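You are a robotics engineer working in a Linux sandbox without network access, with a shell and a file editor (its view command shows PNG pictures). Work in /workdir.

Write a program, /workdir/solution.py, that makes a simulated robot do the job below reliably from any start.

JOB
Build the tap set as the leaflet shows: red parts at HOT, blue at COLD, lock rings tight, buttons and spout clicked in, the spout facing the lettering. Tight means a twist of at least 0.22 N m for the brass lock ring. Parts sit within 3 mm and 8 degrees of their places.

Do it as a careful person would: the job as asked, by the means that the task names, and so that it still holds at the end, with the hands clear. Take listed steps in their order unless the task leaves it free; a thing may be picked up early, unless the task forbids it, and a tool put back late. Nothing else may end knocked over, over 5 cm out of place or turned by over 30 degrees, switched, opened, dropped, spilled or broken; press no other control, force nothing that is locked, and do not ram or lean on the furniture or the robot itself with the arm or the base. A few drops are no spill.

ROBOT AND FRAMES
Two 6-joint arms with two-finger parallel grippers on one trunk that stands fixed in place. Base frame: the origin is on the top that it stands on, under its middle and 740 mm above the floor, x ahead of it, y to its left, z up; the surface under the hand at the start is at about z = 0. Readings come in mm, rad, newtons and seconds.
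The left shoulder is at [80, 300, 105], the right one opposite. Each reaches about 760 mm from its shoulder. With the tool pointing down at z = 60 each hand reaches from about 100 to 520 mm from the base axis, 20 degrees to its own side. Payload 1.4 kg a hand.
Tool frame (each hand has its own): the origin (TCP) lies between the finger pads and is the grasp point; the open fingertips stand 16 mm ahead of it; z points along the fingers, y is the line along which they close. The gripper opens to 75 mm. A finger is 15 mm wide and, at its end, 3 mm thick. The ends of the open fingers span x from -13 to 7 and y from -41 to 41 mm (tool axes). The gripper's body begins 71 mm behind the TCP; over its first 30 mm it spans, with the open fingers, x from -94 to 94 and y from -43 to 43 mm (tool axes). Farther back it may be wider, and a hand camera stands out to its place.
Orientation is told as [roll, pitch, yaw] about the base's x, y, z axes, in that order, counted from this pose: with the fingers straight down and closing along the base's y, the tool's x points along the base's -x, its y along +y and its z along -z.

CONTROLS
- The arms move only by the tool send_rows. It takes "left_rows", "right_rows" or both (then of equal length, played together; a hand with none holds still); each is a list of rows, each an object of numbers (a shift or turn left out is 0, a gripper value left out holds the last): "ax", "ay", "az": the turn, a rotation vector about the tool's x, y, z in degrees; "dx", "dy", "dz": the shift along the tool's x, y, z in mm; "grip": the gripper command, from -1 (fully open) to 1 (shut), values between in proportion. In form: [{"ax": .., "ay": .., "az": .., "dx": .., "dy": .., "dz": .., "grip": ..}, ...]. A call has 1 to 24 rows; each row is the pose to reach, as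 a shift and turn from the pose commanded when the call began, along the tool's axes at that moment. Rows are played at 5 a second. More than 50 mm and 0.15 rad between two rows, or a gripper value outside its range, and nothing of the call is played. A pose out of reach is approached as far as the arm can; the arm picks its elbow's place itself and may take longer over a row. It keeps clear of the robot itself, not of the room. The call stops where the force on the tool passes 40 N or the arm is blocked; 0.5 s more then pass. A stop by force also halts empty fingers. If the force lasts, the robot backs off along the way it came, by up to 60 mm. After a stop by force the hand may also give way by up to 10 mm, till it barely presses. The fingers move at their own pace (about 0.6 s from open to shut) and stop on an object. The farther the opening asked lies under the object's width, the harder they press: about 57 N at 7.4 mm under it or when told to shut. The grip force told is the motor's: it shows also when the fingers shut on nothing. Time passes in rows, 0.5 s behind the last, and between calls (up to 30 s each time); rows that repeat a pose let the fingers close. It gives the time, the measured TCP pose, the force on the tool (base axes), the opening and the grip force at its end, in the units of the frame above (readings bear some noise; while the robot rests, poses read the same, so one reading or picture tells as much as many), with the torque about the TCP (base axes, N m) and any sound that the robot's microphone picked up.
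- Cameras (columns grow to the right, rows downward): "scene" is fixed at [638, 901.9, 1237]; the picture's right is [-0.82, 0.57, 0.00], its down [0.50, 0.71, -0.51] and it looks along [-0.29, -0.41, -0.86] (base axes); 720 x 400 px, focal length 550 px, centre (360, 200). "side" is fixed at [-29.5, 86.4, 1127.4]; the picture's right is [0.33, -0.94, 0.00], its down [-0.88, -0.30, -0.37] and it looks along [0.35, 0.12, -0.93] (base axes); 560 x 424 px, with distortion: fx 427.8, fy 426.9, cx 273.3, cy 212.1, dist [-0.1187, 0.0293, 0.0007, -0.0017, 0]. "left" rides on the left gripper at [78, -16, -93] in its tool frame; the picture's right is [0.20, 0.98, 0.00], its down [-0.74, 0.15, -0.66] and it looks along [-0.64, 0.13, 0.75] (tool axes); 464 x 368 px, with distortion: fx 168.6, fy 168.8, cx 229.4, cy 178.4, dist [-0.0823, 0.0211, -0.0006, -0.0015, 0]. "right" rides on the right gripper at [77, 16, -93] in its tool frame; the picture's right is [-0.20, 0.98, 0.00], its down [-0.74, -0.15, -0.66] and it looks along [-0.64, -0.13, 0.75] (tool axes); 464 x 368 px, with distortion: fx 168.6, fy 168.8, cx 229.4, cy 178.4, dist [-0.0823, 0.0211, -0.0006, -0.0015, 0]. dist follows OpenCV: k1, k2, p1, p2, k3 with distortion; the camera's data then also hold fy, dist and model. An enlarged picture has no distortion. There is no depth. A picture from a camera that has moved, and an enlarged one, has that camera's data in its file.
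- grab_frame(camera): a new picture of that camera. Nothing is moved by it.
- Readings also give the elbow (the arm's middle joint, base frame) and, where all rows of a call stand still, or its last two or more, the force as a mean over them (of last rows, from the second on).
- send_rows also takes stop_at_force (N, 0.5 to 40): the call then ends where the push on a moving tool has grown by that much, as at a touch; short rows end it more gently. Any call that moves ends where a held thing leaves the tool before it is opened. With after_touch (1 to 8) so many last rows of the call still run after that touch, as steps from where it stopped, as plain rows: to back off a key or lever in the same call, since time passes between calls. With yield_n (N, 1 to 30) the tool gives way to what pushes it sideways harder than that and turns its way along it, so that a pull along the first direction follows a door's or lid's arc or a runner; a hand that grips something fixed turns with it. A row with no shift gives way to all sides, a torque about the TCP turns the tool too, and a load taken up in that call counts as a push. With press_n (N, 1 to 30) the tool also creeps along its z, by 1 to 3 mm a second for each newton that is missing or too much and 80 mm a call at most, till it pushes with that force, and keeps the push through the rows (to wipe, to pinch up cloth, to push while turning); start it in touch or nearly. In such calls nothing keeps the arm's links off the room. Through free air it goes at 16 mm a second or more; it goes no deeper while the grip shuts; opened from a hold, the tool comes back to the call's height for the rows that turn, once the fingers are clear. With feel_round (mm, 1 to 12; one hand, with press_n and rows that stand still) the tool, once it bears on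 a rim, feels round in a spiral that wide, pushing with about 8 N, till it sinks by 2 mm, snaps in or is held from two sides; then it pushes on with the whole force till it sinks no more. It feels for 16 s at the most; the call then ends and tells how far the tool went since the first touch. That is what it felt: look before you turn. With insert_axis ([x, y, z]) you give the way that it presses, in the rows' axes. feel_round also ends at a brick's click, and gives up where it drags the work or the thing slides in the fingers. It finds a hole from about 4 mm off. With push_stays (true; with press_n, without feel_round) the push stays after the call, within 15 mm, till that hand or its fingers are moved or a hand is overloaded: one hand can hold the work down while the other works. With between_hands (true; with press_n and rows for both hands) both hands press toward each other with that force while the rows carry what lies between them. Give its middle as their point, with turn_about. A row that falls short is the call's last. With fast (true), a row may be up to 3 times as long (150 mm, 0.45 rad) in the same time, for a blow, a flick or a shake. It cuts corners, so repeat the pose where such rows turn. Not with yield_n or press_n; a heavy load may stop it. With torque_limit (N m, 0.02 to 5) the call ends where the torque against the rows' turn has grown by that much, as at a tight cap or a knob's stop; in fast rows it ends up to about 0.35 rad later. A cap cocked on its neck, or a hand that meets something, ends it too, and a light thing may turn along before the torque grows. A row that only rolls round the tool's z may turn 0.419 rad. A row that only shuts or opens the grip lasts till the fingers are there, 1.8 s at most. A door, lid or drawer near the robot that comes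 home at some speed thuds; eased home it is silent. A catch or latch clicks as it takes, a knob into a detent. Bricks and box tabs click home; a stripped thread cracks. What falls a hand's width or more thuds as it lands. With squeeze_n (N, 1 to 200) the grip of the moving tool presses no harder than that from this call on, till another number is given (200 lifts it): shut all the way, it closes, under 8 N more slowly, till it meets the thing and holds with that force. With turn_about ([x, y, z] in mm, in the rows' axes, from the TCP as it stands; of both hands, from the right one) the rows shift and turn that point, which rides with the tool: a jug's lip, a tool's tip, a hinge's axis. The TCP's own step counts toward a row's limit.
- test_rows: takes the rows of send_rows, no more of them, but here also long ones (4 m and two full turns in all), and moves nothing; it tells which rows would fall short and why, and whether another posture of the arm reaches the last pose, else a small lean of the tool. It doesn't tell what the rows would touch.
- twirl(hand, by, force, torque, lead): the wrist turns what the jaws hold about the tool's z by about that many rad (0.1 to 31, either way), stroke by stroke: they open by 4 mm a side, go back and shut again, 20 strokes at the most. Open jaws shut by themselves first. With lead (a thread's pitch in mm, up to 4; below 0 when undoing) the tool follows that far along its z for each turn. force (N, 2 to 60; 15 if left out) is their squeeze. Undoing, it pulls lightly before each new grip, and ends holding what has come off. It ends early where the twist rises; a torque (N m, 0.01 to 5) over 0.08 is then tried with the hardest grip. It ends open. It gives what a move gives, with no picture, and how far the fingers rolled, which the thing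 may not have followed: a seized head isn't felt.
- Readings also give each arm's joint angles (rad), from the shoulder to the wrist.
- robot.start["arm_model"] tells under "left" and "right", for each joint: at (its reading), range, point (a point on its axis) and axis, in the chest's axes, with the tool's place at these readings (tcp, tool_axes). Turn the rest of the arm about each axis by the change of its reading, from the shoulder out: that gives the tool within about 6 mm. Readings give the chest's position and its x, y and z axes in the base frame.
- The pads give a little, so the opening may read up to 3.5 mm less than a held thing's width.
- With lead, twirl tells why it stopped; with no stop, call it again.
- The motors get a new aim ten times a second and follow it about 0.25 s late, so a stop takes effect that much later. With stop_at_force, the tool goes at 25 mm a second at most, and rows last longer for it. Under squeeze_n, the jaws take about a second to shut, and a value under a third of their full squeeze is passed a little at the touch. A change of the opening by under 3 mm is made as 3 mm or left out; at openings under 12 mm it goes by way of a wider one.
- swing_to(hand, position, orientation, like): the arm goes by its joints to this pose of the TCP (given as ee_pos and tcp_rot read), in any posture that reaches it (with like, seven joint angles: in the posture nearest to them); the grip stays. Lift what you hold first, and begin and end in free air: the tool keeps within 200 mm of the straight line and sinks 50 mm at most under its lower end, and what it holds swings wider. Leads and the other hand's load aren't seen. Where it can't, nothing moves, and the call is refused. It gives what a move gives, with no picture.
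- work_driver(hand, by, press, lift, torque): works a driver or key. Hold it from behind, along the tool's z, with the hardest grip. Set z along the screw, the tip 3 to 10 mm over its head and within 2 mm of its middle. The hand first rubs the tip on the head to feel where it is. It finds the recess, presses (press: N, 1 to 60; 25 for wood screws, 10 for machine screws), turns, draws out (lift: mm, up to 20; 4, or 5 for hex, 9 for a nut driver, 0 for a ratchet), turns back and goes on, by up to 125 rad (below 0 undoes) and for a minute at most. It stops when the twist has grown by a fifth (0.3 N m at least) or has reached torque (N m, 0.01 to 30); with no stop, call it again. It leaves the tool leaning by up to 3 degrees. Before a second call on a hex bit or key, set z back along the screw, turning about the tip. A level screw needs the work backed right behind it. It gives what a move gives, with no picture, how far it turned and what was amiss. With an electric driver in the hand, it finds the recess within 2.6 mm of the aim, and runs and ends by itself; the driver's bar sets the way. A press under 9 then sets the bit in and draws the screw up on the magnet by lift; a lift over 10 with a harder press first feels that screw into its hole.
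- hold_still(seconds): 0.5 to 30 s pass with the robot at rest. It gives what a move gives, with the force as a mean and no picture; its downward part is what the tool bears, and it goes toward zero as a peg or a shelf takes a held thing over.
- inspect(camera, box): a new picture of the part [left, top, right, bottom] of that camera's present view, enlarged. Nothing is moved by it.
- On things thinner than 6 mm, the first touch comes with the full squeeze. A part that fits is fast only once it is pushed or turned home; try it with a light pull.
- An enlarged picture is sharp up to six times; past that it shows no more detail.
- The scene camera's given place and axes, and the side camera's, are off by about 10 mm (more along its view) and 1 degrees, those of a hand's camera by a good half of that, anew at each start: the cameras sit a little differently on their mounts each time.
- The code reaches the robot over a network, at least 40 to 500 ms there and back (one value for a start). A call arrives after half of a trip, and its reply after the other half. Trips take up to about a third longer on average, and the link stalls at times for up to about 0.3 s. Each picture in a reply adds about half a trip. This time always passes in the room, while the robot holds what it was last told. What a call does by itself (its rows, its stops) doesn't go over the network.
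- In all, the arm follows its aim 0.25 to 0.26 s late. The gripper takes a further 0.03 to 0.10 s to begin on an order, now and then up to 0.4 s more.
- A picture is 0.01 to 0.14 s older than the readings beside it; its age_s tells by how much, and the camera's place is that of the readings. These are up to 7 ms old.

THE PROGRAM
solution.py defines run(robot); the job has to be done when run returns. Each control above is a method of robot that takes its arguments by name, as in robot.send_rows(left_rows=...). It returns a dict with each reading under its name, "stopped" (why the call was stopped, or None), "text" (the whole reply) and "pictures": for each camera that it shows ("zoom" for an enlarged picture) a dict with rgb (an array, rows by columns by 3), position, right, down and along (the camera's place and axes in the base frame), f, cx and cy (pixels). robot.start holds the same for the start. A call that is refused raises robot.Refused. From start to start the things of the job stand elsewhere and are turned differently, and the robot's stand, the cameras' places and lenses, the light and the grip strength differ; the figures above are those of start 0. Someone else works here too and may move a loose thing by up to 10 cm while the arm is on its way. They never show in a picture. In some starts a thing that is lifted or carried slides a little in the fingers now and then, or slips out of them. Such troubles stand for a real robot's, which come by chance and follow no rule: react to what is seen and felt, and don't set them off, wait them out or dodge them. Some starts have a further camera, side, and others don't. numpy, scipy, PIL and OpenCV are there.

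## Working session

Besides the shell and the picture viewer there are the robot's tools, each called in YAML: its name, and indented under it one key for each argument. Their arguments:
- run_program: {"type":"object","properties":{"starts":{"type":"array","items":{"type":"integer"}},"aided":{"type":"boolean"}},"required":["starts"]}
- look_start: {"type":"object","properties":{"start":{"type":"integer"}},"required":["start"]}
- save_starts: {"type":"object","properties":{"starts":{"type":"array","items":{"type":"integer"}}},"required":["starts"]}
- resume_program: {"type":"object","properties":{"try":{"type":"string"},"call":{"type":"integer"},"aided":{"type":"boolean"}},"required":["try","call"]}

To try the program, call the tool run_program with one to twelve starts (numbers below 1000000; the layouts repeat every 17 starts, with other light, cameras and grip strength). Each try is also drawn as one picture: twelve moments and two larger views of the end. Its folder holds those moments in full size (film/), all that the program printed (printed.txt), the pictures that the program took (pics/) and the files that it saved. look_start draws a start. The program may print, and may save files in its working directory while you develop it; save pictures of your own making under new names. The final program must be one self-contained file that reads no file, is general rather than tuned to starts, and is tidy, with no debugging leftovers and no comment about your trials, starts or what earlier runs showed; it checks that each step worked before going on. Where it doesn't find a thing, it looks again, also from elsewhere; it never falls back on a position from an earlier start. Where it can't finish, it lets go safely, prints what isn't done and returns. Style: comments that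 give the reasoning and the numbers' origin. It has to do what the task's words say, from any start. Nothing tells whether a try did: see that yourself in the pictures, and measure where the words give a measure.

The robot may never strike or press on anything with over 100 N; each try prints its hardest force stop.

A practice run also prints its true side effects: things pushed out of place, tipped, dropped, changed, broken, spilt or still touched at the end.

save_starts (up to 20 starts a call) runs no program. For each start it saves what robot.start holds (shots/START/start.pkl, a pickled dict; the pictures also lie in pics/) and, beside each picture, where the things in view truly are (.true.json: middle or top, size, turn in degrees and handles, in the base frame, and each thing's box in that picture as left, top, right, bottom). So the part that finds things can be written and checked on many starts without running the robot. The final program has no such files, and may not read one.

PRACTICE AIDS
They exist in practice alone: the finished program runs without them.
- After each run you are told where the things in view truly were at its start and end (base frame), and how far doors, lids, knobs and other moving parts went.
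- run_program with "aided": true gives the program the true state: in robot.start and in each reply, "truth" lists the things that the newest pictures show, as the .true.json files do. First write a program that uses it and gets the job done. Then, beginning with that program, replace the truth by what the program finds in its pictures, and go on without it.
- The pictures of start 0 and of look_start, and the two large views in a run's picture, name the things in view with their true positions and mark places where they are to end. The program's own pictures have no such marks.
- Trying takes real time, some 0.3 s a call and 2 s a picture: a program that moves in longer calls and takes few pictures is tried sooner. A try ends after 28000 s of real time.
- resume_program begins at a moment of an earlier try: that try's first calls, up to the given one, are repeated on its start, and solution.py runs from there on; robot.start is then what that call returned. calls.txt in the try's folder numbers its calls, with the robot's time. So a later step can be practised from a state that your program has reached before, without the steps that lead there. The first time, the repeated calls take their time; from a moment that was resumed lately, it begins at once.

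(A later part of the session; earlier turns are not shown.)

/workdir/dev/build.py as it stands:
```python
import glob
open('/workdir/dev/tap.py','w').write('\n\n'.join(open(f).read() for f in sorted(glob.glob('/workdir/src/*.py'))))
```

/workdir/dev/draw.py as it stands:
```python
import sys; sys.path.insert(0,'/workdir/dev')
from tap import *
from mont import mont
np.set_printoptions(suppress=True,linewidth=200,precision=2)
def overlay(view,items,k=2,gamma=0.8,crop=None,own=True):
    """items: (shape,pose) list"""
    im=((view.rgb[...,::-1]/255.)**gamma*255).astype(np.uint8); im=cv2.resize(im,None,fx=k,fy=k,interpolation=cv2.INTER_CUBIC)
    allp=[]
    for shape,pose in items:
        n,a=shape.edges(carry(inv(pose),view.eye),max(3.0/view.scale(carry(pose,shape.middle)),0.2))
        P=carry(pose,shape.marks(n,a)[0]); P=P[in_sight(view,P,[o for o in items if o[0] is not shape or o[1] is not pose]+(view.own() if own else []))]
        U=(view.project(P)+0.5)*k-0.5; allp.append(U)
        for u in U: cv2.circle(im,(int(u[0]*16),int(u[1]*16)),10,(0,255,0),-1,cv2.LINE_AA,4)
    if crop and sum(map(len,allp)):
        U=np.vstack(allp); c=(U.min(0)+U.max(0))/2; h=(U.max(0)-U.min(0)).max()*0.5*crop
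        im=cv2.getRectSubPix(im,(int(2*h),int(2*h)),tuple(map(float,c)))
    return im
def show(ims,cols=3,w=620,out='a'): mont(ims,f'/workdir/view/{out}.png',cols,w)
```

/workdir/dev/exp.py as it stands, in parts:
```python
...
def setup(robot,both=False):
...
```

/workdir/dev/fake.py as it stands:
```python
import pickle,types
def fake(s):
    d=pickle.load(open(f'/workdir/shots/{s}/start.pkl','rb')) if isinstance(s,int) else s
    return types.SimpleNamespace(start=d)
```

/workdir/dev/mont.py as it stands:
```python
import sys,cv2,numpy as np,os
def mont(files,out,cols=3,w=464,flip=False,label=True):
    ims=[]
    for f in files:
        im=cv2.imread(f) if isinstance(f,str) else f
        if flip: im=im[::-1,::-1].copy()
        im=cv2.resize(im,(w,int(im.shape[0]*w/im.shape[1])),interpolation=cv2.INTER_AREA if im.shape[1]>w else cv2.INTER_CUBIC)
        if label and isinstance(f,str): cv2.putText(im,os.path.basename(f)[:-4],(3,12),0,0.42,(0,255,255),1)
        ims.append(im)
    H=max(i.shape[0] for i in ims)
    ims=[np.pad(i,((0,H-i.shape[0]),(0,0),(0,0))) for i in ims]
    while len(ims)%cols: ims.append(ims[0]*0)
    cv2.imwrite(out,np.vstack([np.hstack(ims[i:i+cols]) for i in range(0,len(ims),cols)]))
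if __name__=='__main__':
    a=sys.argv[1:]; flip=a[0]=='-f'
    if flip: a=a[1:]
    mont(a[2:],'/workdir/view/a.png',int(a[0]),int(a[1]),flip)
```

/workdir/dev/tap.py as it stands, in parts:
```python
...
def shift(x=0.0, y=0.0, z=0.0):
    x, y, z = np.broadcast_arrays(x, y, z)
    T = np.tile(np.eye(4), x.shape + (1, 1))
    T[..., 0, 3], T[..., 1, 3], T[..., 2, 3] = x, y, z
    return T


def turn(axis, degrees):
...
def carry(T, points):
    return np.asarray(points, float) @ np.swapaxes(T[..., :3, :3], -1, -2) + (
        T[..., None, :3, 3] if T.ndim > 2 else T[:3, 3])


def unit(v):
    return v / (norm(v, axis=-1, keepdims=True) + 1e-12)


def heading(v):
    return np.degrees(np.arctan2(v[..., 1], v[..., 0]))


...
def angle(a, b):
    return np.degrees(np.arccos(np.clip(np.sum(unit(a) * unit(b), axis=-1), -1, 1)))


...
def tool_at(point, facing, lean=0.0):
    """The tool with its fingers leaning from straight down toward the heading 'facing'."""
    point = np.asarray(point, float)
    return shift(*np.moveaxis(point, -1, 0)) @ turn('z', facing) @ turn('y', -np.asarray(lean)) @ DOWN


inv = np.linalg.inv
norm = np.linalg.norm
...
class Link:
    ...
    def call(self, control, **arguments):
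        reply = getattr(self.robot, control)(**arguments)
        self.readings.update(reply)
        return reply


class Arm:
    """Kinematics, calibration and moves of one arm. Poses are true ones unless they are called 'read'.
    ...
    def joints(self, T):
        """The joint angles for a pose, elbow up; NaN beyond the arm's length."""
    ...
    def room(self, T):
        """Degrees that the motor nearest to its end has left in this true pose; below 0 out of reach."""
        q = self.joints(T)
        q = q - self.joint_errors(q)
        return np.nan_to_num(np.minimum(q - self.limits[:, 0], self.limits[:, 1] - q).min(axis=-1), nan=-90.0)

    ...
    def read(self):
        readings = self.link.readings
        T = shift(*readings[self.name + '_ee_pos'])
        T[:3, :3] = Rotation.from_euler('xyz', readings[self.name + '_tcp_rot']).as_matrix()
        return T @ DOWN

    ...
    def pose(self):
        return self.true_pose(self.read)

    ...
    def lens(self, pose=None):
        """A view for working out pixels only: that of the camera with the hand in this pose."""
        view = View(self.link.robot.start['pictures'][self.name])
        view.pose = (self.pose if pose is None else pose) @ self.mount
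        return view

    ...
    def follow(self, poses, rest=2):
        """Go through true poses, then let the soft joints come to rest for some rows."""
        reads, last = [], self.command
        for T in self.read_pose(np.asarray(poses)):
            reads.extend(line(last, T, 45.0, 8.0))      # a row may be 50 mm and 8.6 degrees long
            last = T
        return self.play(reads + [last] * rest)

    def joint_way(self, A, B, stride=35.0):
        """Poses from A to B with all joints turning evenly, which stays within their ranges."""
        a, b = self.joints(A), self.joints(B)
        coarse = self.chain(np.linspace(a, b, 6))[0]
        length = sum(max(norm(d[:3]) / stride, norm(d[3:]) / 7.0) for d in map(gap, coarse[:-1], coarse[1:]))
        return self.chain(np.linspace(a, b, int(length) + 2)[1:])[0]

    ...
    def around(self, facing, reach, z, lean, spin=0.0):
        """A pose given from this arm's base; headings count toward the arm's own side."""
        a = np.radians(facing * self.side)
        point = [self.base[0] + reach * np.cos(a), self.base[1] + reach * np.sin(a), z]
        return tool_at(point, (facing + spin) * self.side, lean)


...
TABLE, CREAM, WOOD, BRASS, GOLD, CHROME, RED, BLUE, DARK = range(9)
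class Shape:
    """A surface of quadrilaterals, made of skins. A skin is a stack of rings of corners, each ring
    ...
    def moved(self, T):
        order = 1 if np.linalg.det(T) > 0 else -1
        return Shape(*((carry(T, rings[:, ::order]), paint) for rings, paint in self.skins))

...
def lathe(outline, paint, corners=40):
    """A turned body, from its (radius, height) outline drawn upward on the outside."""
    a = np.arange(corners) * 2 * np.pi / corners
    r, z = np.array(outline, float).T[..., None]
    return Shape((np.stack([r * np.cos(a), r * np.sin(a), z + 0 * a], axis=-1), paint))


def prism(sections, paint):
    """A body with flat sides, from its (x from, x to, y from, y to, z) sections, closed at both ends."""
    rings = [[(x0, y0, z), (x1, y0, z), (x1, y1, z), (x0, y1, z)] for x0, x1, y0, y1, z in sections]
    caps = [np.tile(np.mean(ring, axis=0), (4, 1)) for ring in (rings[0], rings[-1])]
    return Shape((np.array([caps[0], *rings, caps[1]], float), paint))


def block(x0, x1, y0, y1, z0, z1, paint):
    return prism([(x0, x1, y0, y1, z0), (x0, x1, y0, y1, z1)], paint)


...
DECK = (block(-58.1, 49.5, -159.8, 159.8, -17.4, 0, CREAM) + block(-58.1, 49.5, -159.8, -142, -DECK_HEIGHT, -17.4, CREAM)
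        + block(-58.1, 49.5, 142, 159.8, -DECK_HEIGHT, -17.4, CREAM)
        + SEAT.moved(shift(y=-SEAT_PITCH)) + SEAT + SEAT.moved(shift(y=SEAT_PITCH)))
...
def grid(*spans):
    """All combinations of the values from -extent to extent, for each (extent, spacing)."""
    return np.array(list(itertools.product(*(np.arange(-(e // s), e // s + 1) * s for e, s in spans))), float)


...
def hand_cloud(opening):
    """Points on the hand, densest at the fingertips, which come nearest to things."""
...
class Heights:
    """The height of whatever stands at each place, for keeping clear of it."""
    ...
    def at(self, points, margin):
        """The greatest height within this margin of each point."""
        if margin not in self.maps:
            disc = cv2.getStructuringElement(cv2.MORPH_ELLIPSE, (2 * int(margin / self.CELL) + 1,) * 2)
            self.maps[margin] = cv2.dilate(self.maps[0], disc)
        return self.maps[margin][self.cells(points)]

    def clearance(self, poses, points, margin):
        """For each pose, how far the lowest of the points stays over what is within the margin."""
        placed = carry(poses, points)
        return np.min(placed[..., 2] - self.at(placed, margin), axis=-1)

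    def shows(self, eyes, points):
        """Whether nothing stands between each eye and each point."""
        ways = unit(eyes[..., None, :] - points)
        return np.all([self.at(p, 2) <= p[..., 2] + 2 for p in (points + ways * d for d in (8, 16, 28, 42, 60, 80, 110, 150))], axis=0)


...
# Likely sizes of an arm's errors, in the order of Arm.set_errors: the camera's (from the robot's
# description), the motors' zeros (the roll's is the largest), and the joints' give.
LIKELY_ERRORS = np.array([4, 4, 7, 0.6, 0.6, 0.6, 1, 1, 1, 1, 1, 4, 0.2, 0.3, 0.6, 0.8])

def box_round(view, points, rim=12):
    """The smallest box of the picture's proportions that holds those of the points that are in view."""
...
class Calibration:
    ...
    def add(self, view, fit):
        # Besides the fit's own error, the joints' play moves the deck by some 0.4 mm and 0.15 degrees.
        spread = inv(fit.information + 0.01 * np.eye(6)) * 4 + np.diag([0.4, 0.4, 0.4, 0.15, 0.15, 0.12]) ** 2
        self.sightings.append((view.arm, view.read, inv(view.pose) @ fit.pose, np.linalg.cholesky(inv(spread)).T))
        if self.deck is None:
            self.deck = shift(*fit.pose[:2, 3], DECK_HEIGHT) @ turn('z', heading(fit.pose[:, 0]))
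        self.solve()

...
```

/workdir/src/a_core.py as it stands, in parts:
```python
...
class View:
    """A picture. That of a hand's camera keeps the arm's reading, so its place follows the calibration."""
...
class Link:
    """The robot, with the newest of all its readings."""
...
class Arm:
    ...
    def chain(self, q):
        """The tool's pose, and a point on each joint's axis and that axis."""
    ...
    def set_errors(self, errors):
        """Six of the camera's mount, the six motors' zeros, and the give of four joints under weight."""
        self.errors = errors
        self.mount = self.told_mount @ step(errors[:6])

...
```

run_program:
  starts: [12,4,0]
  aided: true

```text
start 12: the program ran to its end; ended at 123 s after 86 calls; force stops 0; side effects: none; picture: runs/010_start12/film.png
truly, at the start (base frame, mm): red valve middle [312.0, 143.0, 38.0], turned -12.0 degrees; silver bell cover middle [295.0, -435.0, 19.0], turned -76.0 degrees; gold cross handle middle [411.0, -645.0, 11.0], turned 105.0 degrees; blue valve middle [184.0, -67.0, 38.0], turned 91.0 degrees; silver bell cover middle [450.0, -219.0, 19.0], turned -100.0 degrees; gold cross handle middle [315.0, -560.0, 11.0], turned 59.0 degrees; gold spout collar middle [163.0, 66.0, 7.0], turned -89.0 degrees; brass lock ring middle [180.0, 238.0, 8.0], turned 177.0 degrees; red button middle [185.0, -18.0, 6.0], turned 175.0 degrees; brass lock ring middle [413.0, 236.0, 8.0], turned -59.0 degrees; blue button middle [235.0, -171.0, 6.0], turned -6.0 degrees; silver spout middle [454.0, 78.0, 14.0], turned 164.0 degrees; tap set leaflet middle [631.0, -249.0, 133.0], turned -81.0 degrees; valve block middle [342.0, 69.0, 13.0], turned -92.0 degrees
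truly, at the end (base frame, mm): red valve middle [312.0, 143.0, 38.0], turned -12.0 degrees; silver bell cover middle [295.0, -435.0, 19.0], turned -76.0 degrees; gold cross handle middle [411.0, -645.0, 11.0], turned 105.0 degrees; blue valve middle [184.0, -67.0, 38.0], turned 91.0 degrees; silver bell cover middle [450.0, -219.0, 19.0], turned -100.0 degrees; gold cross handle middle [315.0, -560.0, 11.0], turned 59.0 degrees; gold spout collar middle [163.0, 66.0, 7.0], turned -89.0 degrees; brass lock ring middle [180.0, 238.0, 8.0], turned 177.0 degrees; red button middle [185.0, -18.0, 6.0], turned 175.0 degrees; brass lock ring middle [413.0, 236.0, 8.0], turned -59.0 degrees; blue button middle [235.0, -171.0, 6.0], turned -6.0 degrees; silver spout middle [454.0, 78.0, 14.0], turned 164.0 degrees; valve block middle [342.0, 69.0, 13.0], turned -92.0 degrees
left True
right True
0.79 [2.86 3.03 0.19 0.3  0.2  0.24]
0.78 [-0.46  0.45  1.01  0.1   0.23 -0.14]
0.77 [-0.09 -0.15  1.37  0.04  0.24  0.15]
skip -90 0 115
0.78 [-0.8  -0.05 -0.27  0.19  0.21 -0.06]
0.76 [-0.76  0.42 -0.17  0.13  0.16  0.13]
0.78 [-0.19 -0.93 -0.04 -0.15  0.3  -0.13]
0.77 [-0.57  0.78 -0.03  0.07  0.18  0.16]
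errors [-4.27 -2.3   9.39 -0.07  0.12  0.23 -0.   -1.27  1.4  -0.43  0.83  4.43  0.14 -0.02  0.27  0.53] deck [ 336.01 -200.54   55.  ] -0.03919747508661835 cost 18.644379569066402
spot [ 154.9  -464.34  100.  ]

start 4: the program ran to its end; ended at 125 s after 80 calls; force stops 0; side effects: none; picture: runs/010_start4/film.png
truly, at the start (base frame, mm): red valve middle [378.0, 172.0, 38.0], turned -134.0 degrees; silver bell cover middle [155.0, -507.0, 19.0], turned 120.0 degrees; gold cross handle middle [506.0, -594.0, 11.0], turned 55.0 degrees; blue valve middle [252.0, -388.0, 38.0], turned 50.0 degrees; silver bell cover middle [315.0, -556.0, 19.0], turned 134.0 degrees; gold cross handle middle [311.0, -679.0, 11.0], turned -101.0 degrees; gold spout collar middle [177.0, 60.0, 7.0], turned -168.0 degrees; brass lock ring middle [189.0, 136.0, 8.0], turned -95.0 degrees; red button middle [145.0, -206.0, 6.0], turned -70.0 degrees; brass lock ring middle [354.0, 55.0, 8.0], turned -17.0 degrees; blue button middle [253.0, -213.0, 6.0], turned -129.0 degrees; silver spout middle [476.0, 8.0, 14.0], turned 50.0 degrees; tap set leaflet middle [629.0, -317.0, 133.0], turned -89.0 degrees; valve block middle [353.0, -33.0, 13.0], turned -86.0 degrees
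truly, at the end (base frame, mm): red valve middle [378.0, 172.0, 38.0], turned -134.0 degrees; silver bell cover middle [155.0, -507.0, 19.0], turned 120.0 degrees; gold cross handle middle [506.0, -594.0, 11.0], turned 55.0 degrees; blue valve middle [252.0, -388.0, 38.0], turned 50.0 degrees; silver bell cover middle [315.0, -556.0, 19.0], turned 134.0 degrees; gold cross handle middle [311.0, -679.0, 11.0], turned -101.0 degrees; gold spout collar middle [177.0, 60.0, 7.0], turned -168.0 degrees; brass lock ring middle [189.0, 136.0, 8.0], turned -95.0 degrees; red button middle [145.0, -206.0, 6.0], turned -70.0 degrees; brass lock ring middle [354.0, 55.0, 8.0], turned -17.0 degrees; blue button middle [253.0, -213.0, 6.0], turned -129.0 degrees; silver spout middle [476.0, 8.0, 14.0], turned 50.0 degrees; valve block middle [353.0, -33.0, 13.0], turned -86.0 degrees
left True
right True
0.79 [-0.86  2.3   0.9   0.6   0.27 -0.36]
0.79 [-0.18  1.81  2.11  0.43 -0.04 -0.19]
skip -50 80 125
skip -90 0 115
0.78 [-0.18  0.83 -0.15 -0.07 -0.04  0.17]
0.77 [ 0.2   1.1   0.33 -0.03  0.    0.11]
skip -60 -60 110
0.78 [-0.37 -0.6  -0.59  0.11  0.24 -0.17]
errors [-2.8  -0.77  5.42  0.07 -0.25 -0.07 -0.   -0.19  0.15 -5.58  2.04 -2.63  0.05 -0.04  0.01  0.71] deck [ 362.3 -308.3   55. ] -0.31115527944681304 cost 19.459921349325374
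spot [ 235.   -603.01  100.  ]

start 0: the program crashed; ended at 114 s after 72 calls; force stops 1, the hardest at 40 N; side effects: tap block is still touched; picture: runs/010_start0/film.png
truly, at the start (base frame, mm): red valve middle [408.0, 296.0, 38.0], turned -75.0 degrees; silver bell cover middle [196.0, 299.0, 19.0], turned 8.0 degrees; gold cross handle middle [221.0, -167.0, 11.0], turned -112.0 degrees; blue valve middle [121.0, 463.0, 38.0], turned 43.0 degrees; silver bell cover middle [314.0, -90.0, 19.0], turned 147.0 degrees; gold cross handle middle [223.0, -69.0, 11.0], turned -10.0 degrees; gold spout collar middle [613.0, 480.0, 7.0], turned 3.0 degrees; brass lock ring middle [361.0, 613.0, 8.0], turned 37.0 degrees; red button middle [118.0, 378.0, 6.0], turned 78.0 degrees; brass lock ring middle [233.0, 543.0, 8.0], turned -80.0 degrees; blue button middle [121.0, 122.0, 6.0], turned -175.0 degrees; silver spout middle [406.0, 413.0, 14.0], turned 96.0 degrees; valve block middle [294.0, 455.0, 13.0], turned -90.0 degrees; tap set leaflet middle [560.0, 102.0, 133.0], turned -88.0 degrees
truly, at the end (base frame, mm): red valve middle [408.0, 296.0, 38.0], turned -75.0 degrees; silver bell cover middle [196.0, 299.0, 19.0], turned 8.0 degrees; gold cross handle middle [221.0, -167.0, 11.0], turned -112.0 degrees; blue valve middle [121.0, 463.0, 38.0], turned 43.0 degrees; silver bell cover middle [314.0, -90.0, 19.0], turned 147.0 degrees; gold cross handle middle [223.0, -69.0, 11.0], turned -10.0 degrees; gold spout collar middle [613.0, 480.0, 7.0], turned 3.0 degrees; brass lock ring middle [361.0, 613.0, 8.0], turned 37.0 degrees; red button middle [118.0, 378.0, 6.0], turned 78.0 degrees; brass lock ring middle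 [233.0, 543.0, 8.0], turned -80.0 degrees; blue button middle [121.0, 122.0, 6.0], turned -175.0 degrees; silver spout middle [406.0, 413.0, 14.0], turned 96.0 degrees; valve block middle [294.0, 455.0, 13.0], turned -90.0 degrees
left True
right True
0.78 [-0.18 -3.29  0.49 -0.16  0.24  0.05]
0.77 [-0.26  0.13  0.89 -0.13  0.05 -0.04]
skip -50 80 125
skip -90 0 115
0.76 [ 0.06  1.   -0.5  -0.16  0.08  0.12]
0.76 [ 0.43  0.92 -0.29  0.32 -0.06  0.28]
0.76 [-1.64 -0.24 -0.03 -0.31  0.38 -0.28]
0.77 [0.46 0.66 0.15 0.06 0.04 0.22]
errors [-5.18 -2.57  7.61 -0.26  0.23 -0.02 -0.   -0.44  1.09  0.07 -1.96  1.96  0.09 -0.07  0.36  0.72] deck [287.6  206.56  55.  ] 0.6416406151833248 cost 17.182711261801163
spot [201.41 468.43 100.  ]
Traceback (most recent call last):
  File "solution.py", line 21, in run
    a.follow([shift(z=z-100)@T0],2); rec(('z',z))
    ~~~~~~~~^^^^^^^^^^^^^^^^^^^^^^^
  File "/workdir/dev/tap.py", line 324, in follow
    return self.play(reads + [last] * rest)
           ~~~~~~~~~^^^^^^^^^^^^^^^^^^^^^^^
  File "/workdir/dev/tap.py", line 315, in play
    raise Trouble('the %s arm stopped: %s' % (self.name, reply['stopped'] or 'out of reach'))
tap.Trouble: the left arm stopped: stopped in row 2 (left hand): the force on the tool passed its limit at 40 N (the readings are from after the stop); the commanded pose is now the measured one
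```

```bash
cd /workdir/dev; cat > t9.py <<'E'
from draw import *
from fake import fake
import pickle
for s in (12,4):
    log,err,name=pickle.load(open(f'/workdir/runs/010_start{s}/log.pkl','rb')); A=Arm(Link(fake(s)),name); A.set_errors(err)
    for d in (0,1,2):
        e=np.array([l['q']-l['qc'] for l in log if l['tag']==('d',d)]); p=np.array([A.chain(l['q'])[0][:3,3]-A.chain(l['qc'])[0][:3,3] for l in log if l['tag']==('d',d)])
        print('dither',d,e.mean(0),e.std(0),'mm',p.mean(0),p.std(0))
    X=[];Y=[]
    for l in log:
        T,P,Ax=A.chain(l['q']); tau=np.sum(Ax*(np.cross(T[:3,3]-P,l['F1'])/1000+l['M']),1); X.append(np.radians(l['q']-l['qc']));Y.append(tau)
        if l['tag'][0]!='d' and s==12: print(l['tag'],l['pose'][:3,3],l['F'],'dq',l['q']-l['qc'],'tau',tau)
    X=np.array(X);Y=np.array(Y)
    for j in range(6):
        c=np.polyfit(X[:,j],Y[:,j],1); print(j,c,(Y[:,j]-np.polyval(c,X[:,j])).std().round(3),Y[:,j].std().round(2))
    print([round(l['pose'][2,3],1) for l in log if l['tag'][0]=='z'])
E
python3 t9.py
```

```text
dither 0 [ 0.16 -0.02 -0.3   0.18 -0.03  0.09] [0.33 0.29 0.21 0.27 0.26 0.24] mm [ 0.92 -0.17  1.24] [2.04 1.14 1.07]
dither 1 [ 0.15  0.01 -0.02  0.07 -0.01  0.02] [0.14 0.13 0.17 0.17 0.06 0.2 ] mm [0.37 0.48 0.07] [0.84 0.87 0.49]
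dither 2 [-0.05 -0.04 -0.   -0.04 -0.14 -0.14] [0.13 0.15 0.21 0.13 0.06 0.15] mm [ 0.21 -0.09  0.11] [0.7  0.84 0.58]
('z', 60) [ 153.79 -464.69   63.57] [ 0.81 -2.17  0.88] dq [-0.25 -0.09 -0.72  1.    0.15  0.16] tau [-0.14 -0.09 -0.69 -0.53  0.14 -0.03]
('z', 40) [ 154.57 -465.98   43.36] [-0.38 -0.37  1.67] dq [-0.27 -0.42 -0.5   0.5   0.1   0.14] tau [-0.19 -0.16 -0.19  0.1   0.2  -0.03]
('z', 30) [ 154.51 -467.15   33.23] [-0.09 -0.57  1.78] dq [-0.42 -0.16 -0.71  0.51  0.1  -0.06] tau [-0.06 -0.12 -0.12  0.07  0.07  0.04]
('z', 26) [ 154.38 -465.72   29.66] [-0.54 -0.23  1.55] dq [-0.25 -0.45 -0.54  0.69  0.11 -0.01] tau [ 0.01 -0.14  0.06  0.31  0.05 -0.03]
('z', 23) [ 154.56 -466.08   26.28] [-1.13  0.11  2.16] dq [-0.26 -0.45 -0.47  0.51  0.1  -0.02] tau [-0.2  -0.27 -0.34  0.05  0.17 -0.02]
('z', 20) [ 154.24 -465.45   22.61] [-0.09  0.24  1.26] dq [-0.24 -0.44 -0.3   0.44  0.11 -0.  ] tau [-0.05 -0.35 -0.44  0.02  0.08  0.01]
('z', 17) [ 154.22 -466.3    19.34] [-0.13  0.22  1.65] dq [-0.35 -0.25 -0.41  0.37  0.11 -0.11] tau [-0.1  -0.21 -0.3  -0.01  0.09  0.03]
('z', 14) [ 154.   -466.06   16.27] [ 0.07 -0.08  1.93] dq [-0.37 -0.32 -0.33  0.35  0.11 -0.13] tau [-0.05 -0.37 -0.34  0.16  0.05  0.03]
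('z', 11) [ 153.8  -465.85   14.78] [-0.09 -0.41  4.  ] dq [-0.39 -0.67 -0.4   0.67  0.1  -0.15] tau [-0.13 -0.65 -0.91  0.05  0.16  0.01]
('z', 8) [ 154.18 -465.65   14.58] [-0.04 -1.5   7.16] dq [-0.27 -1.   -0.8   1.4   0.1  -0.14] tau [-0.24 -1.2  -1.6   0.11  0.25 -0.04]
('z', 5) [ 154.18 -465.65   14.48] [-0.69 -0.57  8.72] dq [-0.27 -1.35 -1.21  2.17  0.1  -0.14] tau [ 0.09 -1.25 -1.23  0.47 -0.01  0.01]
('z', 2) [ 154.18 -465.65   14.38] [-0.42 -1.13 10.5 ] dq [-0.27 -1.71 -1.61  2.93  0.1  -0.14] tau [-0.14 -1.76 -1.89  0.48  0.19 -0.04]
('z', -1) [ 154.08 -465.74   14.28] [-0.04 -0.94 14.06] dq [-0.3  -2.08 -2.02  3.7   0.1  -0.17] tau [-0.23 -2.38 -2.61  0.6   0.31 -0.07]
('z', -4) [ 154.18 -465.74   14.18] [-0.75  0.75 16.95] dq [-0.28 -2.45 -2.42  4.48  0.1  -0.15] tau [-0.22 -2.7  -2.36  1.15  0.3   0.  ]
('z', -7) [ 154.27 -465.65   13.98] [-0.22 -0.25 20.01] dq [-0.12 -2.74 -2.85  5.31  0.28  0.01] tau [-0.19 -3.34 -3.51  0.94  0.34 -0.02]
('z', -10) [ 154.08 -465.75   13.88] [ 0.39 -0.33 22.64] dq [-0.19 -3.15 -3.22  6.09  0.28  0.05] tau [ 0.2  -3.85 -4.11  0.94  0.03  0.04]
('z', -13) [ 153.98 -465.65   13.69] [ 0.   -0.65 25.74] dq [-0.18 -3.58 -3.54  6.85  0.28 -0.06] tau [ 0.   -4.13 -4.02  1.47  0.3   0.  ]
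('z', -16) [ 153.36 -464.74   12.01] [-0.35 -0.45 27.67] dq [-0.1  -3.68 -3.74  7.54  0.42  0.03] tau [ 0.13 -4.66 -4.83  1.33  0.23 -0.04]
('z', -19) [ 152.56 -463.14   10.73] [-0.12 -0.25 29.83] dq [-0.04 -3.85 -3.93  8.43  0.46  0.08] tau [ 0.08 -5.07 -5.21  1.46  0.24 -0.01]
('s', (8, 0)) [ 154.62 -464.5    11.7 ] [-5.03 -0.99 28.57] dq [-0.75 -4.07 -3.59  8.43  1.44 -0.63] tau [-1.01 -4.91 -4.57  1.64  0.51 -0.2 ]
('s', (-8, 0)) [ 150.83 -464.27   11.44] [ 4.27 -1.   29.87] dq [ 0.47 -3.43 -4.43  7.99 -0.44  0.88] tau [ 0.81 -5.01 -5.61  1.11 -0.35  0.22]
('s', (0, 8)) [ 152.75 -462.67   10.98] [-1.13 -3.13 29.55] dq [-0.78 -3.83 -4.16  7.15  0.7  -0.66] tau [-0.37 -5.11 -5.91  1.    0.35 -0.1 ]
('s', (0, -8)) [ 152.49 -466.     11.85] [ 1.38  3.58 28.53] dq [ 0.33 -4.18 -3.38  8.77  0.22  0.68] tau [ 0.58 -5.   -4.4   1.65 -0.18  0.19]
0 [28.52  0.02] 0.199 0.25
1 [70.85  0.03] 0.299 1.78
2 [72.99  0.04] 0.453 1.84
3 [10.84 -0.09] 0.275 0.61
4 [24.43  0.03] 0.121 0.17
5 [8.91 0.01] 0.047 0.06
[np.float64(63.6), np.float64(43.4), np.float64(33.2), np.float64(29.7), np.float64(26.3), np.float64(22.6), np.float64(19.3), np.float64(16.3), np.float64(14.8), np.float64(14.6), np.float64(14.5), np.float64(14.4), np.float64(14.3), np.float64(14.2), np.float64(14.0), np.float64(13.9), np.float64(13.7), np.float64(12.0), np.float64(10.7)]
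dither 0 [-0.09  0.23 -0.2   0.04 -0.13 -0.1 ] [0.21 0.6  0.21 0.34 0.27 0.18] mm [ 0.16 -0.74 -0.58] [1.95 1.46 3.24]
dither 1 [ 0.06  0.11 -0.    0.01 -0.03 -0.02] [0.08 0.21 0.22 0.14 0.09 0.12] mm [ 0.35  0.25 -0.55] [0.64 0.63 1.28]
dither 2 [ 0.04  0.3  -0.05 -0.03 -0.06 -0.02] [0.08 0.21 0.21 0.15 0.08 0.1 ] mm [ 0.52 -0.08 -1.47] [0.63 0.65 0.57]
0 [36.57  0.03] 0.184 0.23
1 [78.3  -0.53] 0.698 1.91
2 [74.87  0.03] 0.496 1.36
3 [ 7.88 -0.17] 0.399 0.46
4 [11.2   0.02] 0.098 0.1
5 [8.28 0.  ] 0.037 0.05
[np.float64(55.3), np.float64(39.7), np.float64(32.3), np.float64(28.4), np.float64(27.0), np.float64(24.6), np.float64(22.1), np.float64(18.0), np.float64(15.2), np.float64(13.4), np.float64(13.5), np.float64(13.4), np.float64(13.3), np.float64(13.2), np.float64(13.2), np.float64(13.1), np.float64(13.1), np.float64(13.2), np.float64(13.2)]
```

```bash
cd /workdir; cat > dev/parts0.py <<'E'
from tap import *
def valve(p,col=RED):
    rb,zb,zf0,rf,zf1,rc,zc0,zc1,rc1,rs,zs,q,zq,rp,zt,ct=p
    return (lathe([(0,0),(rb,0),(rb,zb),(rb,zf0),(rf,zf0),(rf,zf1),(rc,zf1),(rc,zc0),(rc1,zc1),(rs,zc1),(rs,zs),(0,zs)],[col,col,BRASS,BRASS,BRASS,BRASS,col,col,col,BRASS,BRASS],32)
      +block(-q,q,-q,q,zs,zq,BRASS)+lathe([(rp,zq),(rp,zt-ct),(rp-ct,zt),(0,zt)],BRASS,16))
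def ring(p):
    r0,r,h,c,rh,t=p
    return lathe([(14,0),(r0,0),(r,h-c),(r-c,h),(rh,h),(rh,h-t),(14,h-t)],BRASS)
def bell(p):
    r0,z0,r1,z1,r2,z2,r3,z3,r4,z4,r5,z5,rh,zh=p
    return lathe([(20,0),(r0,0),(r0,z0),(r1,z1),(r2,z2),(r3,z3),(r4,z4),(r5,z5),(rh,zh),(rh,zh-2)],CHROME)
def handle(p):
    r0,z0,r,z1,rt,h,q,za,ra0,ra1,l1,ra2,l2=p
    s=lathe([(5,0),(r0,0),(r,z0),(r,z1),(rt,h),(6,h)],GOLD,32)+Shape((np.array([[(-k,-k,z),(k,-k,z),(k,k,z),(-k,k,z)] for k,z in ((7,h),(q,h),(q,0))],float),GOLD))
    arm=lathe([(ra0,r-1),(ra1,l1),(ra2,l2),(0,l2)],CHROME,16).moved(shift(z=za)@turn('y',90))
    for a in range(4): s=s+arm.moved(turn('z',90*a))
    return s
def button(p,col=RED):
    r,h,c,cz=p
    return lathe([(0,0),(r,0),(r,h-cz),(r-c,h),(0,h)],col,32)
def collar(p):
    r,z0,r1,h,rh,zh=p
    return lathe([(rh,0),(r,0),(r,z0),(r1,h),(rh,zh),(rh,0)],GOLD)
def spout(p):
    rs,c,zs,rf,zf0,rf1,zf1,rt,za,R,end,rn,n0,n1=p
    s=lathe([(0,0),(rs-c,0),(rs,c),(rs,zs),(rf,zs),(rf,zf0),(rf1,zf1),(rt,zf1),(rt,za)],[BRASS]*3+[CHROME]*5,24)
    frames=shift(x=-R,z=za)@turn('y',-np.linspace(0,end,15))@shift(x=R)
    a=np.arange(24)*2*np.pi/24; s=s+Shape((carry(frames,np.c_[rt*np.cos(a),rt*np.sin(a),0*a]),CHROME))
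    return s+lathe([(rt,0),(rt,n0),(rn,n0),(rn,n1),(0,n1)],[CHROME,GOLD,GOLD,GOLD],24).moved(frames[-1])
P0=dict(valve=[9,7,22,12.5,24.5,7,30,32,5.8,5,42,4,67,3,76,1],ring=[17.5,17.7,16,1,7.7,3],bell=[27,2,22,6,22,24,20.5,30,17,34,12,37,6,38],
 handle=[13,2,15,19,13,22,4,11,3.5,6,25,4.5,28.5],button=[8.5,12.5,1,1],collar=[27,6,19,14,14.5,14],spout=[9,1.5,24,16.5,26,11,30,9.5,83,40,160,11,2,14])
BUILD=dict(valve=valve,ring=ring,bell=bell,handle=handle,button=button,collar=collar,spout=spout)
def kind(name): return [k for k in ('block','leaflet','collar','valve','ring','bell','handle','button','spout') if k in name][0]
BLOCK=block(-35,35,-100,100,0,26,WOOD)
LEAF=prism([(-210,210,-96.5,96,0),(-210,210,90,96.5,265)],CREAM)
def rough(t):
    k=kind(t['name']); T=shift(*t['centre'][:2],0)@turn('z',t['yaw'])
    if k=='block': return BLOCK,T
    if k=='leaflet': return LEAF,T
    if k=='spout': return lathe([(0,0),(80,0),(80,t['foot_top_z'][1]),(0,t['foot_top_z'][1])],CHROME),T
    return BUILD[k](P0[k]),T
E
cat >> src/e_room.py <<'E'


def plan_route(arm, goal, heights, points):
    """True poses from where the arm is to the goal that keep these points (tool axes) well clear."""
    a, b = arm.joints(arm.pose), arm.joints(goal)
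    folded = arm.joints(arm.around(0, 200, 270, 35))
    # Two waypoints: each end drawn some way toward a high, folded posture, and a little at random.
    draws = np.random.default_rng(0).random((160, 2, 8))
    draws[0] = [0, 0.5, 0.5, 0.5, 0.5, 0.5, 0.5, 0.5]
    ends = np.array([a, b])
    vias = ends + draws[..., :1] * (folded - ends) * [0, 1, 1, 1, 0.7, 0] + (draws[..., 2:] - 0.5) * [20, 30, 30, 30, 0, 0] * draws[..., 1:2]
    knots = np.concatenate([np.tile(a, (len(vias), 1, 1)), np.clip(vias, *(arm.limits + [8, -8]).T), np.tile(b, (len(vias), 1, 1))], axis=1)
    knots[0, 1:3] = a, b
    shares = np.r_[0:1:5j, 1.1:1.9:9j, 2:3:5j]
    blend = np.maximum(1 - np.abs(shares[:, None] - np.arange(4)), 0)
    poses = arm.chain(blend @ knots)[0]
    lengths = norm(np.diff(carry(poses, [(0, 0, 0), (0, 0, -150)]), axis=1), axis=-1).mean(axis=-1)
    # The arm trails and cuts corners by up to 20 mm, and a part not yet seen may stand 76 mm high.
    placed = carry(poses, points)
    lack = sum(weight * np.maximum(level + 10 - placed[..., 2], 0).max(axis=-1)
               for weight, level in ((1.0, heights.at(placed, 6)), (0.15, heights.at(placed, 24)), (0.03, 76.0)))
    costs = np.sum(lengths * (1 + (lack[:, 1:] + lack[:, :-1]) / 2), axis=1)
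    best = arm.chain(knots[np.argmin(costs)])[0]
    return np.concatenate([arm.joint_way(A, B) for A, B in zip(best[:-1], best[1:])])
E
python3 - <<'E'
p='/workdir/src/f_calib.py'; s=open(p).read()
s=s.replace("1, 1, 1, 1, 1, 4, 0.2, 0.3, 0.6, 0.8])","0.7, 0.7, 0.7, 3, 3, 3, 0.15, 0.15, 0.5, 0.7])").replace("(the roll's is the largest)","(the wrist's are the largest)")
open(p,'w').write(s)
E
python3 dev/build.py
cat >> dev/exp.py <<'E'
from parts0 import *
def fixed(arms,me):
    out=[(lathe([(0,0),(65,0),(65,500),(0,500)],DARK),shift(10,0,0))]
    for a in arms:
        out.append((lathe([(0,0),(60,0),(60,150),(0,150)],DARK),shift(*a.base[:2],0)))
        if a is not me: out+=[(lathe([(0,0),(75,0),(75,400),(0,400)],DARK),shift(*(a.base[:2]+k*(a.pose[:2,3]-a.base[:2])),0)) for k in (.4,.8,1.1)]
    return out
def goto(a,T,H,rest=3,extra=None):
    pts=hand_cloud(round(a.opening))
    if extra is not None: pts=np.vstack([pts,extra])
    a.follow(plan_route(a,T,H,pts),rest)
E
cat > solution.py <<'E'
import sys; sys.path.insert(0,'/workdir/dev')
from exp import *
def run(robot):
    L,arms,C,a=setup(robot); tr=robot.start['truth']; out=[]
    H=Heights([rough(t) for t in tr]+[(DECK,C.deck)]+fixed(arms,a)); pts=hand_cloud(75); done=set()
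    rng=np.random.default_rng(0)
    for t in sorted(tr,key=lambda t:norm(np.array(t['centre'])-a.base)):
        k=kind(t['name']); c=np.array(t['centre'],float)
        if k in ('block','leaflet') or k in done or norm((c-a.base)[:2])>560: continue
        done.add(k); n=4000; f=heading(c-a.base)+rng.uniform(-80,80,n); lean=rng.uniform(-15,45,n)
        T=tool_at(c+np.c_[rng.uniform(-60,60,(n,2)),rng.uniform(20,130,n)],f,lean)@turn('x',rng.uniform(-25,25,n))
        T=T[a.room(T)>4]; T=T[H.clearance(T,pts,16)>15]; cam=T@a.mount; X=carry(inv(cam),c[None])[:,0]; R=norm(t['size'])/2
        ok=(X[:,1]+R*.8<-0.02*X[:,2])&(X[:,1]-R>-0.95*X[:,2])&(abs(X[:,0])+R<1.0*X[:,2])&H.shows(cam[:,:3,3],c[None]+[0,0,t['size'][2]*0+3]+0*cam[:,None,:3,3])[:,0] if 0 else (X[:,1]+R*.8<-0.02*X[:,2])&(X[:,1]-R>-0.95*X[:,2])&(abs(X[:,0])+R<1.0*X[:,2])
        T=T[ok]; d=unit(cam[ok,:3,3]-c); dist=norm(X[ok],axis=1); got=[]
        if not len(T): continue
        for i in range(6):
            sc=(np.min([angle(d,d[j]) for j in got],0) if got else -d[:,2]*60)-dist*0.15
            j=sc.argmax(); got.append(j); goto(a,T[j],H)
            v=a.lens(); pic=L.call('inspect',camera=a.name,box=[int(x) for x in box_round(v,c+grid((1,1),(1,1),(1,1))*np.array(t['size'] if k!='spout' else (130,130,60))*.5,4)])['pictures']['zoom']
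            out.append((t,pic,a.opening))
    print(done)
    pickle.dump((out,a.errors,a.name,C.deck),open('geo.pkl','wb'))
E
```

```text
(no output)
```

run_program:
  starts: [12,1,5]
  aided: true

```text
start 12: the program ran to its end; ended at 254 s after 134 calls; force stops 0; side effects: none; picture: runs/011_start12/film.png
truly, at the start (base frame, mm): red valve middle [312.0, 143.0, 38.0], turned -12.0 degrees; silver bell cover middle [295.0, -435.0, 19.0], turned -76.0 degrees; gold cross handle middle [411.0, -645.0, 11.0], turned 105.0 degrees; blue valve middle [184.0, -67.0, 38.0], turned 91.0 degrees; silver bell cover middle [450.0, -219.0, 19.0], turned -100.0 degrees; gold cross handle middle [315.0, -560.0, 11.0], turned 59.0 degrees; gold spout collar middle [163.0, 66.0, 7.0], turned -89.0 degrees; brass lock ring middle [180.0, 238.0, 8.0], turned 177.0 degrees; red button middle [185.0, -18.0, 6.0], turned 175.0 degrees; brass lock ring middle [413.0, 236.0, 8.0], turned -59.0 degrees; blue button middle [235.0, -171.0, 6.0], turned -6.0 degrees; silver spout middle [454.0, 78.0, 14.0], turned 164.0 degrees; tap set leaflet middle [631.0, -249.0, 133.0], turned -81.0 degrees; valve block middle [342.0, 69.0, 13.0], turned -92.0 degrees
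truly, at the end (base frame, mm): red valve middle [312.0, 143.0, 38.0], turned -12.0 degrees; silver bell cover middle [295.0, -435.0, 19.0], turned -76.0 degrees; gold cross handle middle [411.0, -645.0, 11.0], turned 105.0 degrees; blue valve middle [184.0, -67.0, 38.0], turned 91.0 degrees; silver bell cover middle [450.0, -219.0, 19.0], turned -100.0 degrees; gold cross handle middle [315.0, -560.0, 11.0], turned 59.0 degrees; gold spout collar middle [163.0, 66.0, 7.0], turned -89.0 degrees; brass lock ring middle [180.0, 238.0, 8.0], turned 177.0 degrees; red button middle [243.0, -14.0, 6.0], turned 159.0 degrees; brass lock ring middle [413.0, 236.0, 8.0], turned -59.0 degrees; blue button middle [235.0, -171.0, 6.0], turned -6.0 degrees; silver spout middle [454.0, 78.0, 14.0], turned 164.0 degrees; valve block middle [342.0, 69.0, 13.0], turned -92.0 degrees
left True
right True
0.79 [5.32 4.55 0.44 0.41 0.29 0.17]
0.78 [-1.11  0.6   0.74  0.12  0.42 -0.11]
0.77 [-0.15  0.52  2.04  0.15  0.01  0.2 ]
skip -90 0 115
0.78 [-1.03  0.1  -0.38  0.24  0.25 -0.05]
0.77 [-1.2   0.48  0.01  0.16  0.18  0.11]
0.78 [-0.59 -0.81 -0.06 -0.13  0.37 -0.14]
0.77 [-0.34  1.29  0.26  0.11  0.15  0.2 ]
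errors [-4.23 -2.35  9.37 -0.04  0.09  0.23 -0.   -1.22  1.19 -0.45  0.78  4.37  0.14  0.01  0.31  0.3 ] deck [ 336.16 -200.35   55.  ] 0.030602662173122585 cost 24.955401067781747
{'handle', 'spout', 'collar', 'button', 'ring', 'valve', 'bell'}

start 1: the program ran to its end; ended at 201 s after 104 calls; force stops 0; side effects: none; picture: runs/011_start1/film.png
truly, at the start (base frame, mm): red valve middle [265.0, -119.0, 38.0], turned 97.0 degrees; silver bell cover middle [320.0, -497.0, 19.0], turned -30.0 degrees; gold cross handle middle [148.0, -547.0, 11.0], turned -168.0 degrees; blue valve middle [149.0, -157.0, 38.0], turned 38.0 degrees; silver bell cover middle [231.0, -293.0, 19.0], turned -81.0 degrees; gold cross handle middle [492.0, -636.0, 11.0], turned 34.0 degrees; gold spout collar middle [514.0, 209.0, 7.0], turned 43.0 degrees; brass lock ring middle [249.0, 191.0, 8.0], turned -28.0 degrees; red button middle [267.0, -191.0, 6.0], turned 16.0 degrees; brass lock ring middle [377.0, 182.0, 8.0], turned 83.0 degrees; blue button middle [194.0, -221.0, 6.0], turned 89.0 degrees; silver spout middle [497.0, 65.0, 14.0], turned 90.0 degrees; tap set leaflet middle [618.0, -321.0, 133.0], turned -93.0 degrees; valve block middle [344.0, 55.0, 13.0], turned -90.0 degrees
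truly, at the end (base frame, mm): red valve middle [265.0, -119.0, 38.0], turned 97.0 degrees; silver bell cover middle [320.0, -497.0, 19.0], turned -30.0 degrees; gold cross handle middle [148.0, -547.0, 11.0], turned -168.0 degrees; blue valve middle [149.0, -157.0, 38.0], turned 38.0 degrees; silver bell cover middle [231.0, -293.0, 19.0], turned -81.0 degrees; gold cross handle middle [492.0, -636.0, 11.0], turned 34.0 degrees; gold spout collar middle [514.0, 209.0, 7.0], turned 43.0 degrees; brass lock ring middle [249.0, 191.0, 8.0], turned -28.0 degrees; red button middle [267.0, -191.0, 6.0], turned 16.0 degrees; brass lock ring middle [377.0, 182.0, 8.0], turned 83.0 degrees; blue button middle [194.0, -221.0, 6.0], turned 89.0 degrees; silver spout middle [497.0, 65.0, 14.0], turned 90.0 degrees; valve block middle [344.0, 55.0, 13.0], turned -90.0 degrees
left True
right True
0.78 [0.06 2.23 0.84 0.31 0.12 0.18]
0.76 [-1.02  1.19  0.58  0.07  0.56 -0.04]
0.77 [ 0.07  0.22  2.12  0.27 -0.18  0.31]
skip -90 0 115
0.79 [-0.87 -0.5  -0.51  0.27  0.22 -0.17]
0.75 [-1.36  1.46  0.04  0.43  0.22  0.07]
skip -60 -60 110
0.78 [ 0.09 -0.73 -0.26 -0.05  0.25 -0.16]
errors [ -0.25   7.35 -14.47   0.15   0.21  -0.11  -0.    -1.16   0.97  -0.92  -0.37   0.51   0.14   0.03   0.14  -0.  ] deck [ 338.44 -200.38   55.  ] -0.16133941680197417 cost 27.813975279567515
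{'valve', 'handle', 'button', 'ring', 'bell'}

start 5: the program ran to its end; ended at 262 s after 135 calls; force stops 0; side effects: none; picture: runs/011_start5/film.png
truly, at the start (base frame, mm): red valve middle [218.0, -254.0, 38.0], turned 57.0 degrees; silver bell cover middle [461.0, -582.0, 19.0], turned -175.0 degrees; gold cross handle middle [427.0, -686.0, 11.0], turned 18.0 degrees; blue valve middle [272.0, -299.0, 38.0], turned 105.0 degrees; silver bell cover middle [295.0, -681.0, 19.0], turned 1.0 degrees; gold cross handle middle [119.0, -426.0, 11.0], turned 139.0 degrees; gold spout collar middle [491.0, 47.0, 7.0], turned 152.0 degrees; brass lock ring middle [121.0, 89.0, 8.0], turned 89.0 degrees; red button middle [209.0, -193.0, 6.0], turned -142.0 degrees; brass lock ring middle [292.0, 103.0, 8.0], turned -18.0 degrees; blue button middle [266.0, -226.0, 6.0], turned -48.0 degrees; silver spout middle [361.0, -78.0, 72.0], turned -10.0 degrees; tap set leaflet middle [609.0, -268.0, 133.0], turned -69.0 degrees; valve block middle [304.0, -27.0, 13.0], turned -100.0 degrees
truly, at the end (base frame, mm): red valve middle [218.0, -254.0, 38.0], turned 57.0 degrees; silver bell cover middle [461.0, -582.0, 19.0], turned -175.0 degrees; gold cross handle middle [427.0, -686.0, 11.0], turned 18.0 degrees; blue valve middle [272.0, -299.0, 38.0], turned 105.0 degrees; silver bell cover middle [296.0, -680.0, 19.0], turned 1.0 degrees; gold cross handle middle [119.0, -426.0, 11.0], turned 139.0 degrees; gold spout collar middle [491.0, 47.0, 7.0], turned 152.0 degrees; brass lock ring middle [121.0, 89.0, 8.0], turned 89.0 degrees; red button middle [209.0, -193.0, 6.0], turned -142.0 degrees; brass lock ring middle [292.0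, 103.0, 8.0], turned -18.0 degrees; blue button middle [266.0, -226.0, 6.0], turned -48.0 degrees; silver spout middle [361.0, -78.0, 72.0], turned -10.0 degrees; valve block middle [304.0, -27.0, 13.0], turned -100.0 degrees; tap set leaflet middle [609.0, -268.0, 133.0], turned -69.0 degrees
left True
right True
0.77 [ 0.36  1.35  0.26 -0.09  0.1   0.19]
0.75 [-1.14 -1.35 -0.88 -0.29  0.38 -0.18]
0.73 [-0.68 -0.21  1.74 -0.22 -0.04  0.18]
skip -90 0 115
0.76 [-0.62 -0.67 -0.67 -0.03  0.02 -0.16]
0.76 [-0.04  1.51 -0.13  0.33 -0.03  0.17]
0.75 [-1.04 -1.21 -0.32 -0.26  0.36 -0.28]
0.76 [-0.29  1.2   0.24  0.13  0.17  0.21]
errors [-0.59 -1.45  3.88 -0.26 -0.01  0.16 -0.   -1.07  1.28  0.35 -1.64  1.91  0.1   0.    0.27  0.42] deck [ 332.23 -295.1    55.  ] 0.6655133528316609 cost 24.01686783002826
{'handle', 'button', 'bell', 'spout', 'collar', 'ring', 'valve'}
```

```bash
cd /workdir/dev; cat > geo.py <<'E'
from bundle import *
from parts0 import *
from fake import fake
import pickle
def load(k,starts=(12,1,5)):
    out=[]
    for s in starts:
        D,err,name,deck=pickle.load(open(f'/workdir/runs/011_start{s}/geo.pkl','rb')); L=Link(fake(s)); A=Arm(L,name); A.set_errors(err)
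        V=[(t,View(p,A)) for t,p,op in D if kind(t['name'])==k]
        if V: out.append((V[0][0],[v for t,v in V]))
    return out
if __name__=='__main__':
    ims=[]
    for k in sys.argv[1:]:
        for t,V in load(k): ims+=[v.rgb[::-1,::-1,::-1].copy() for v in V]
    show(ims,6,320)
E
python3 geo.py valve spout handle
```

```text
(no output)
```

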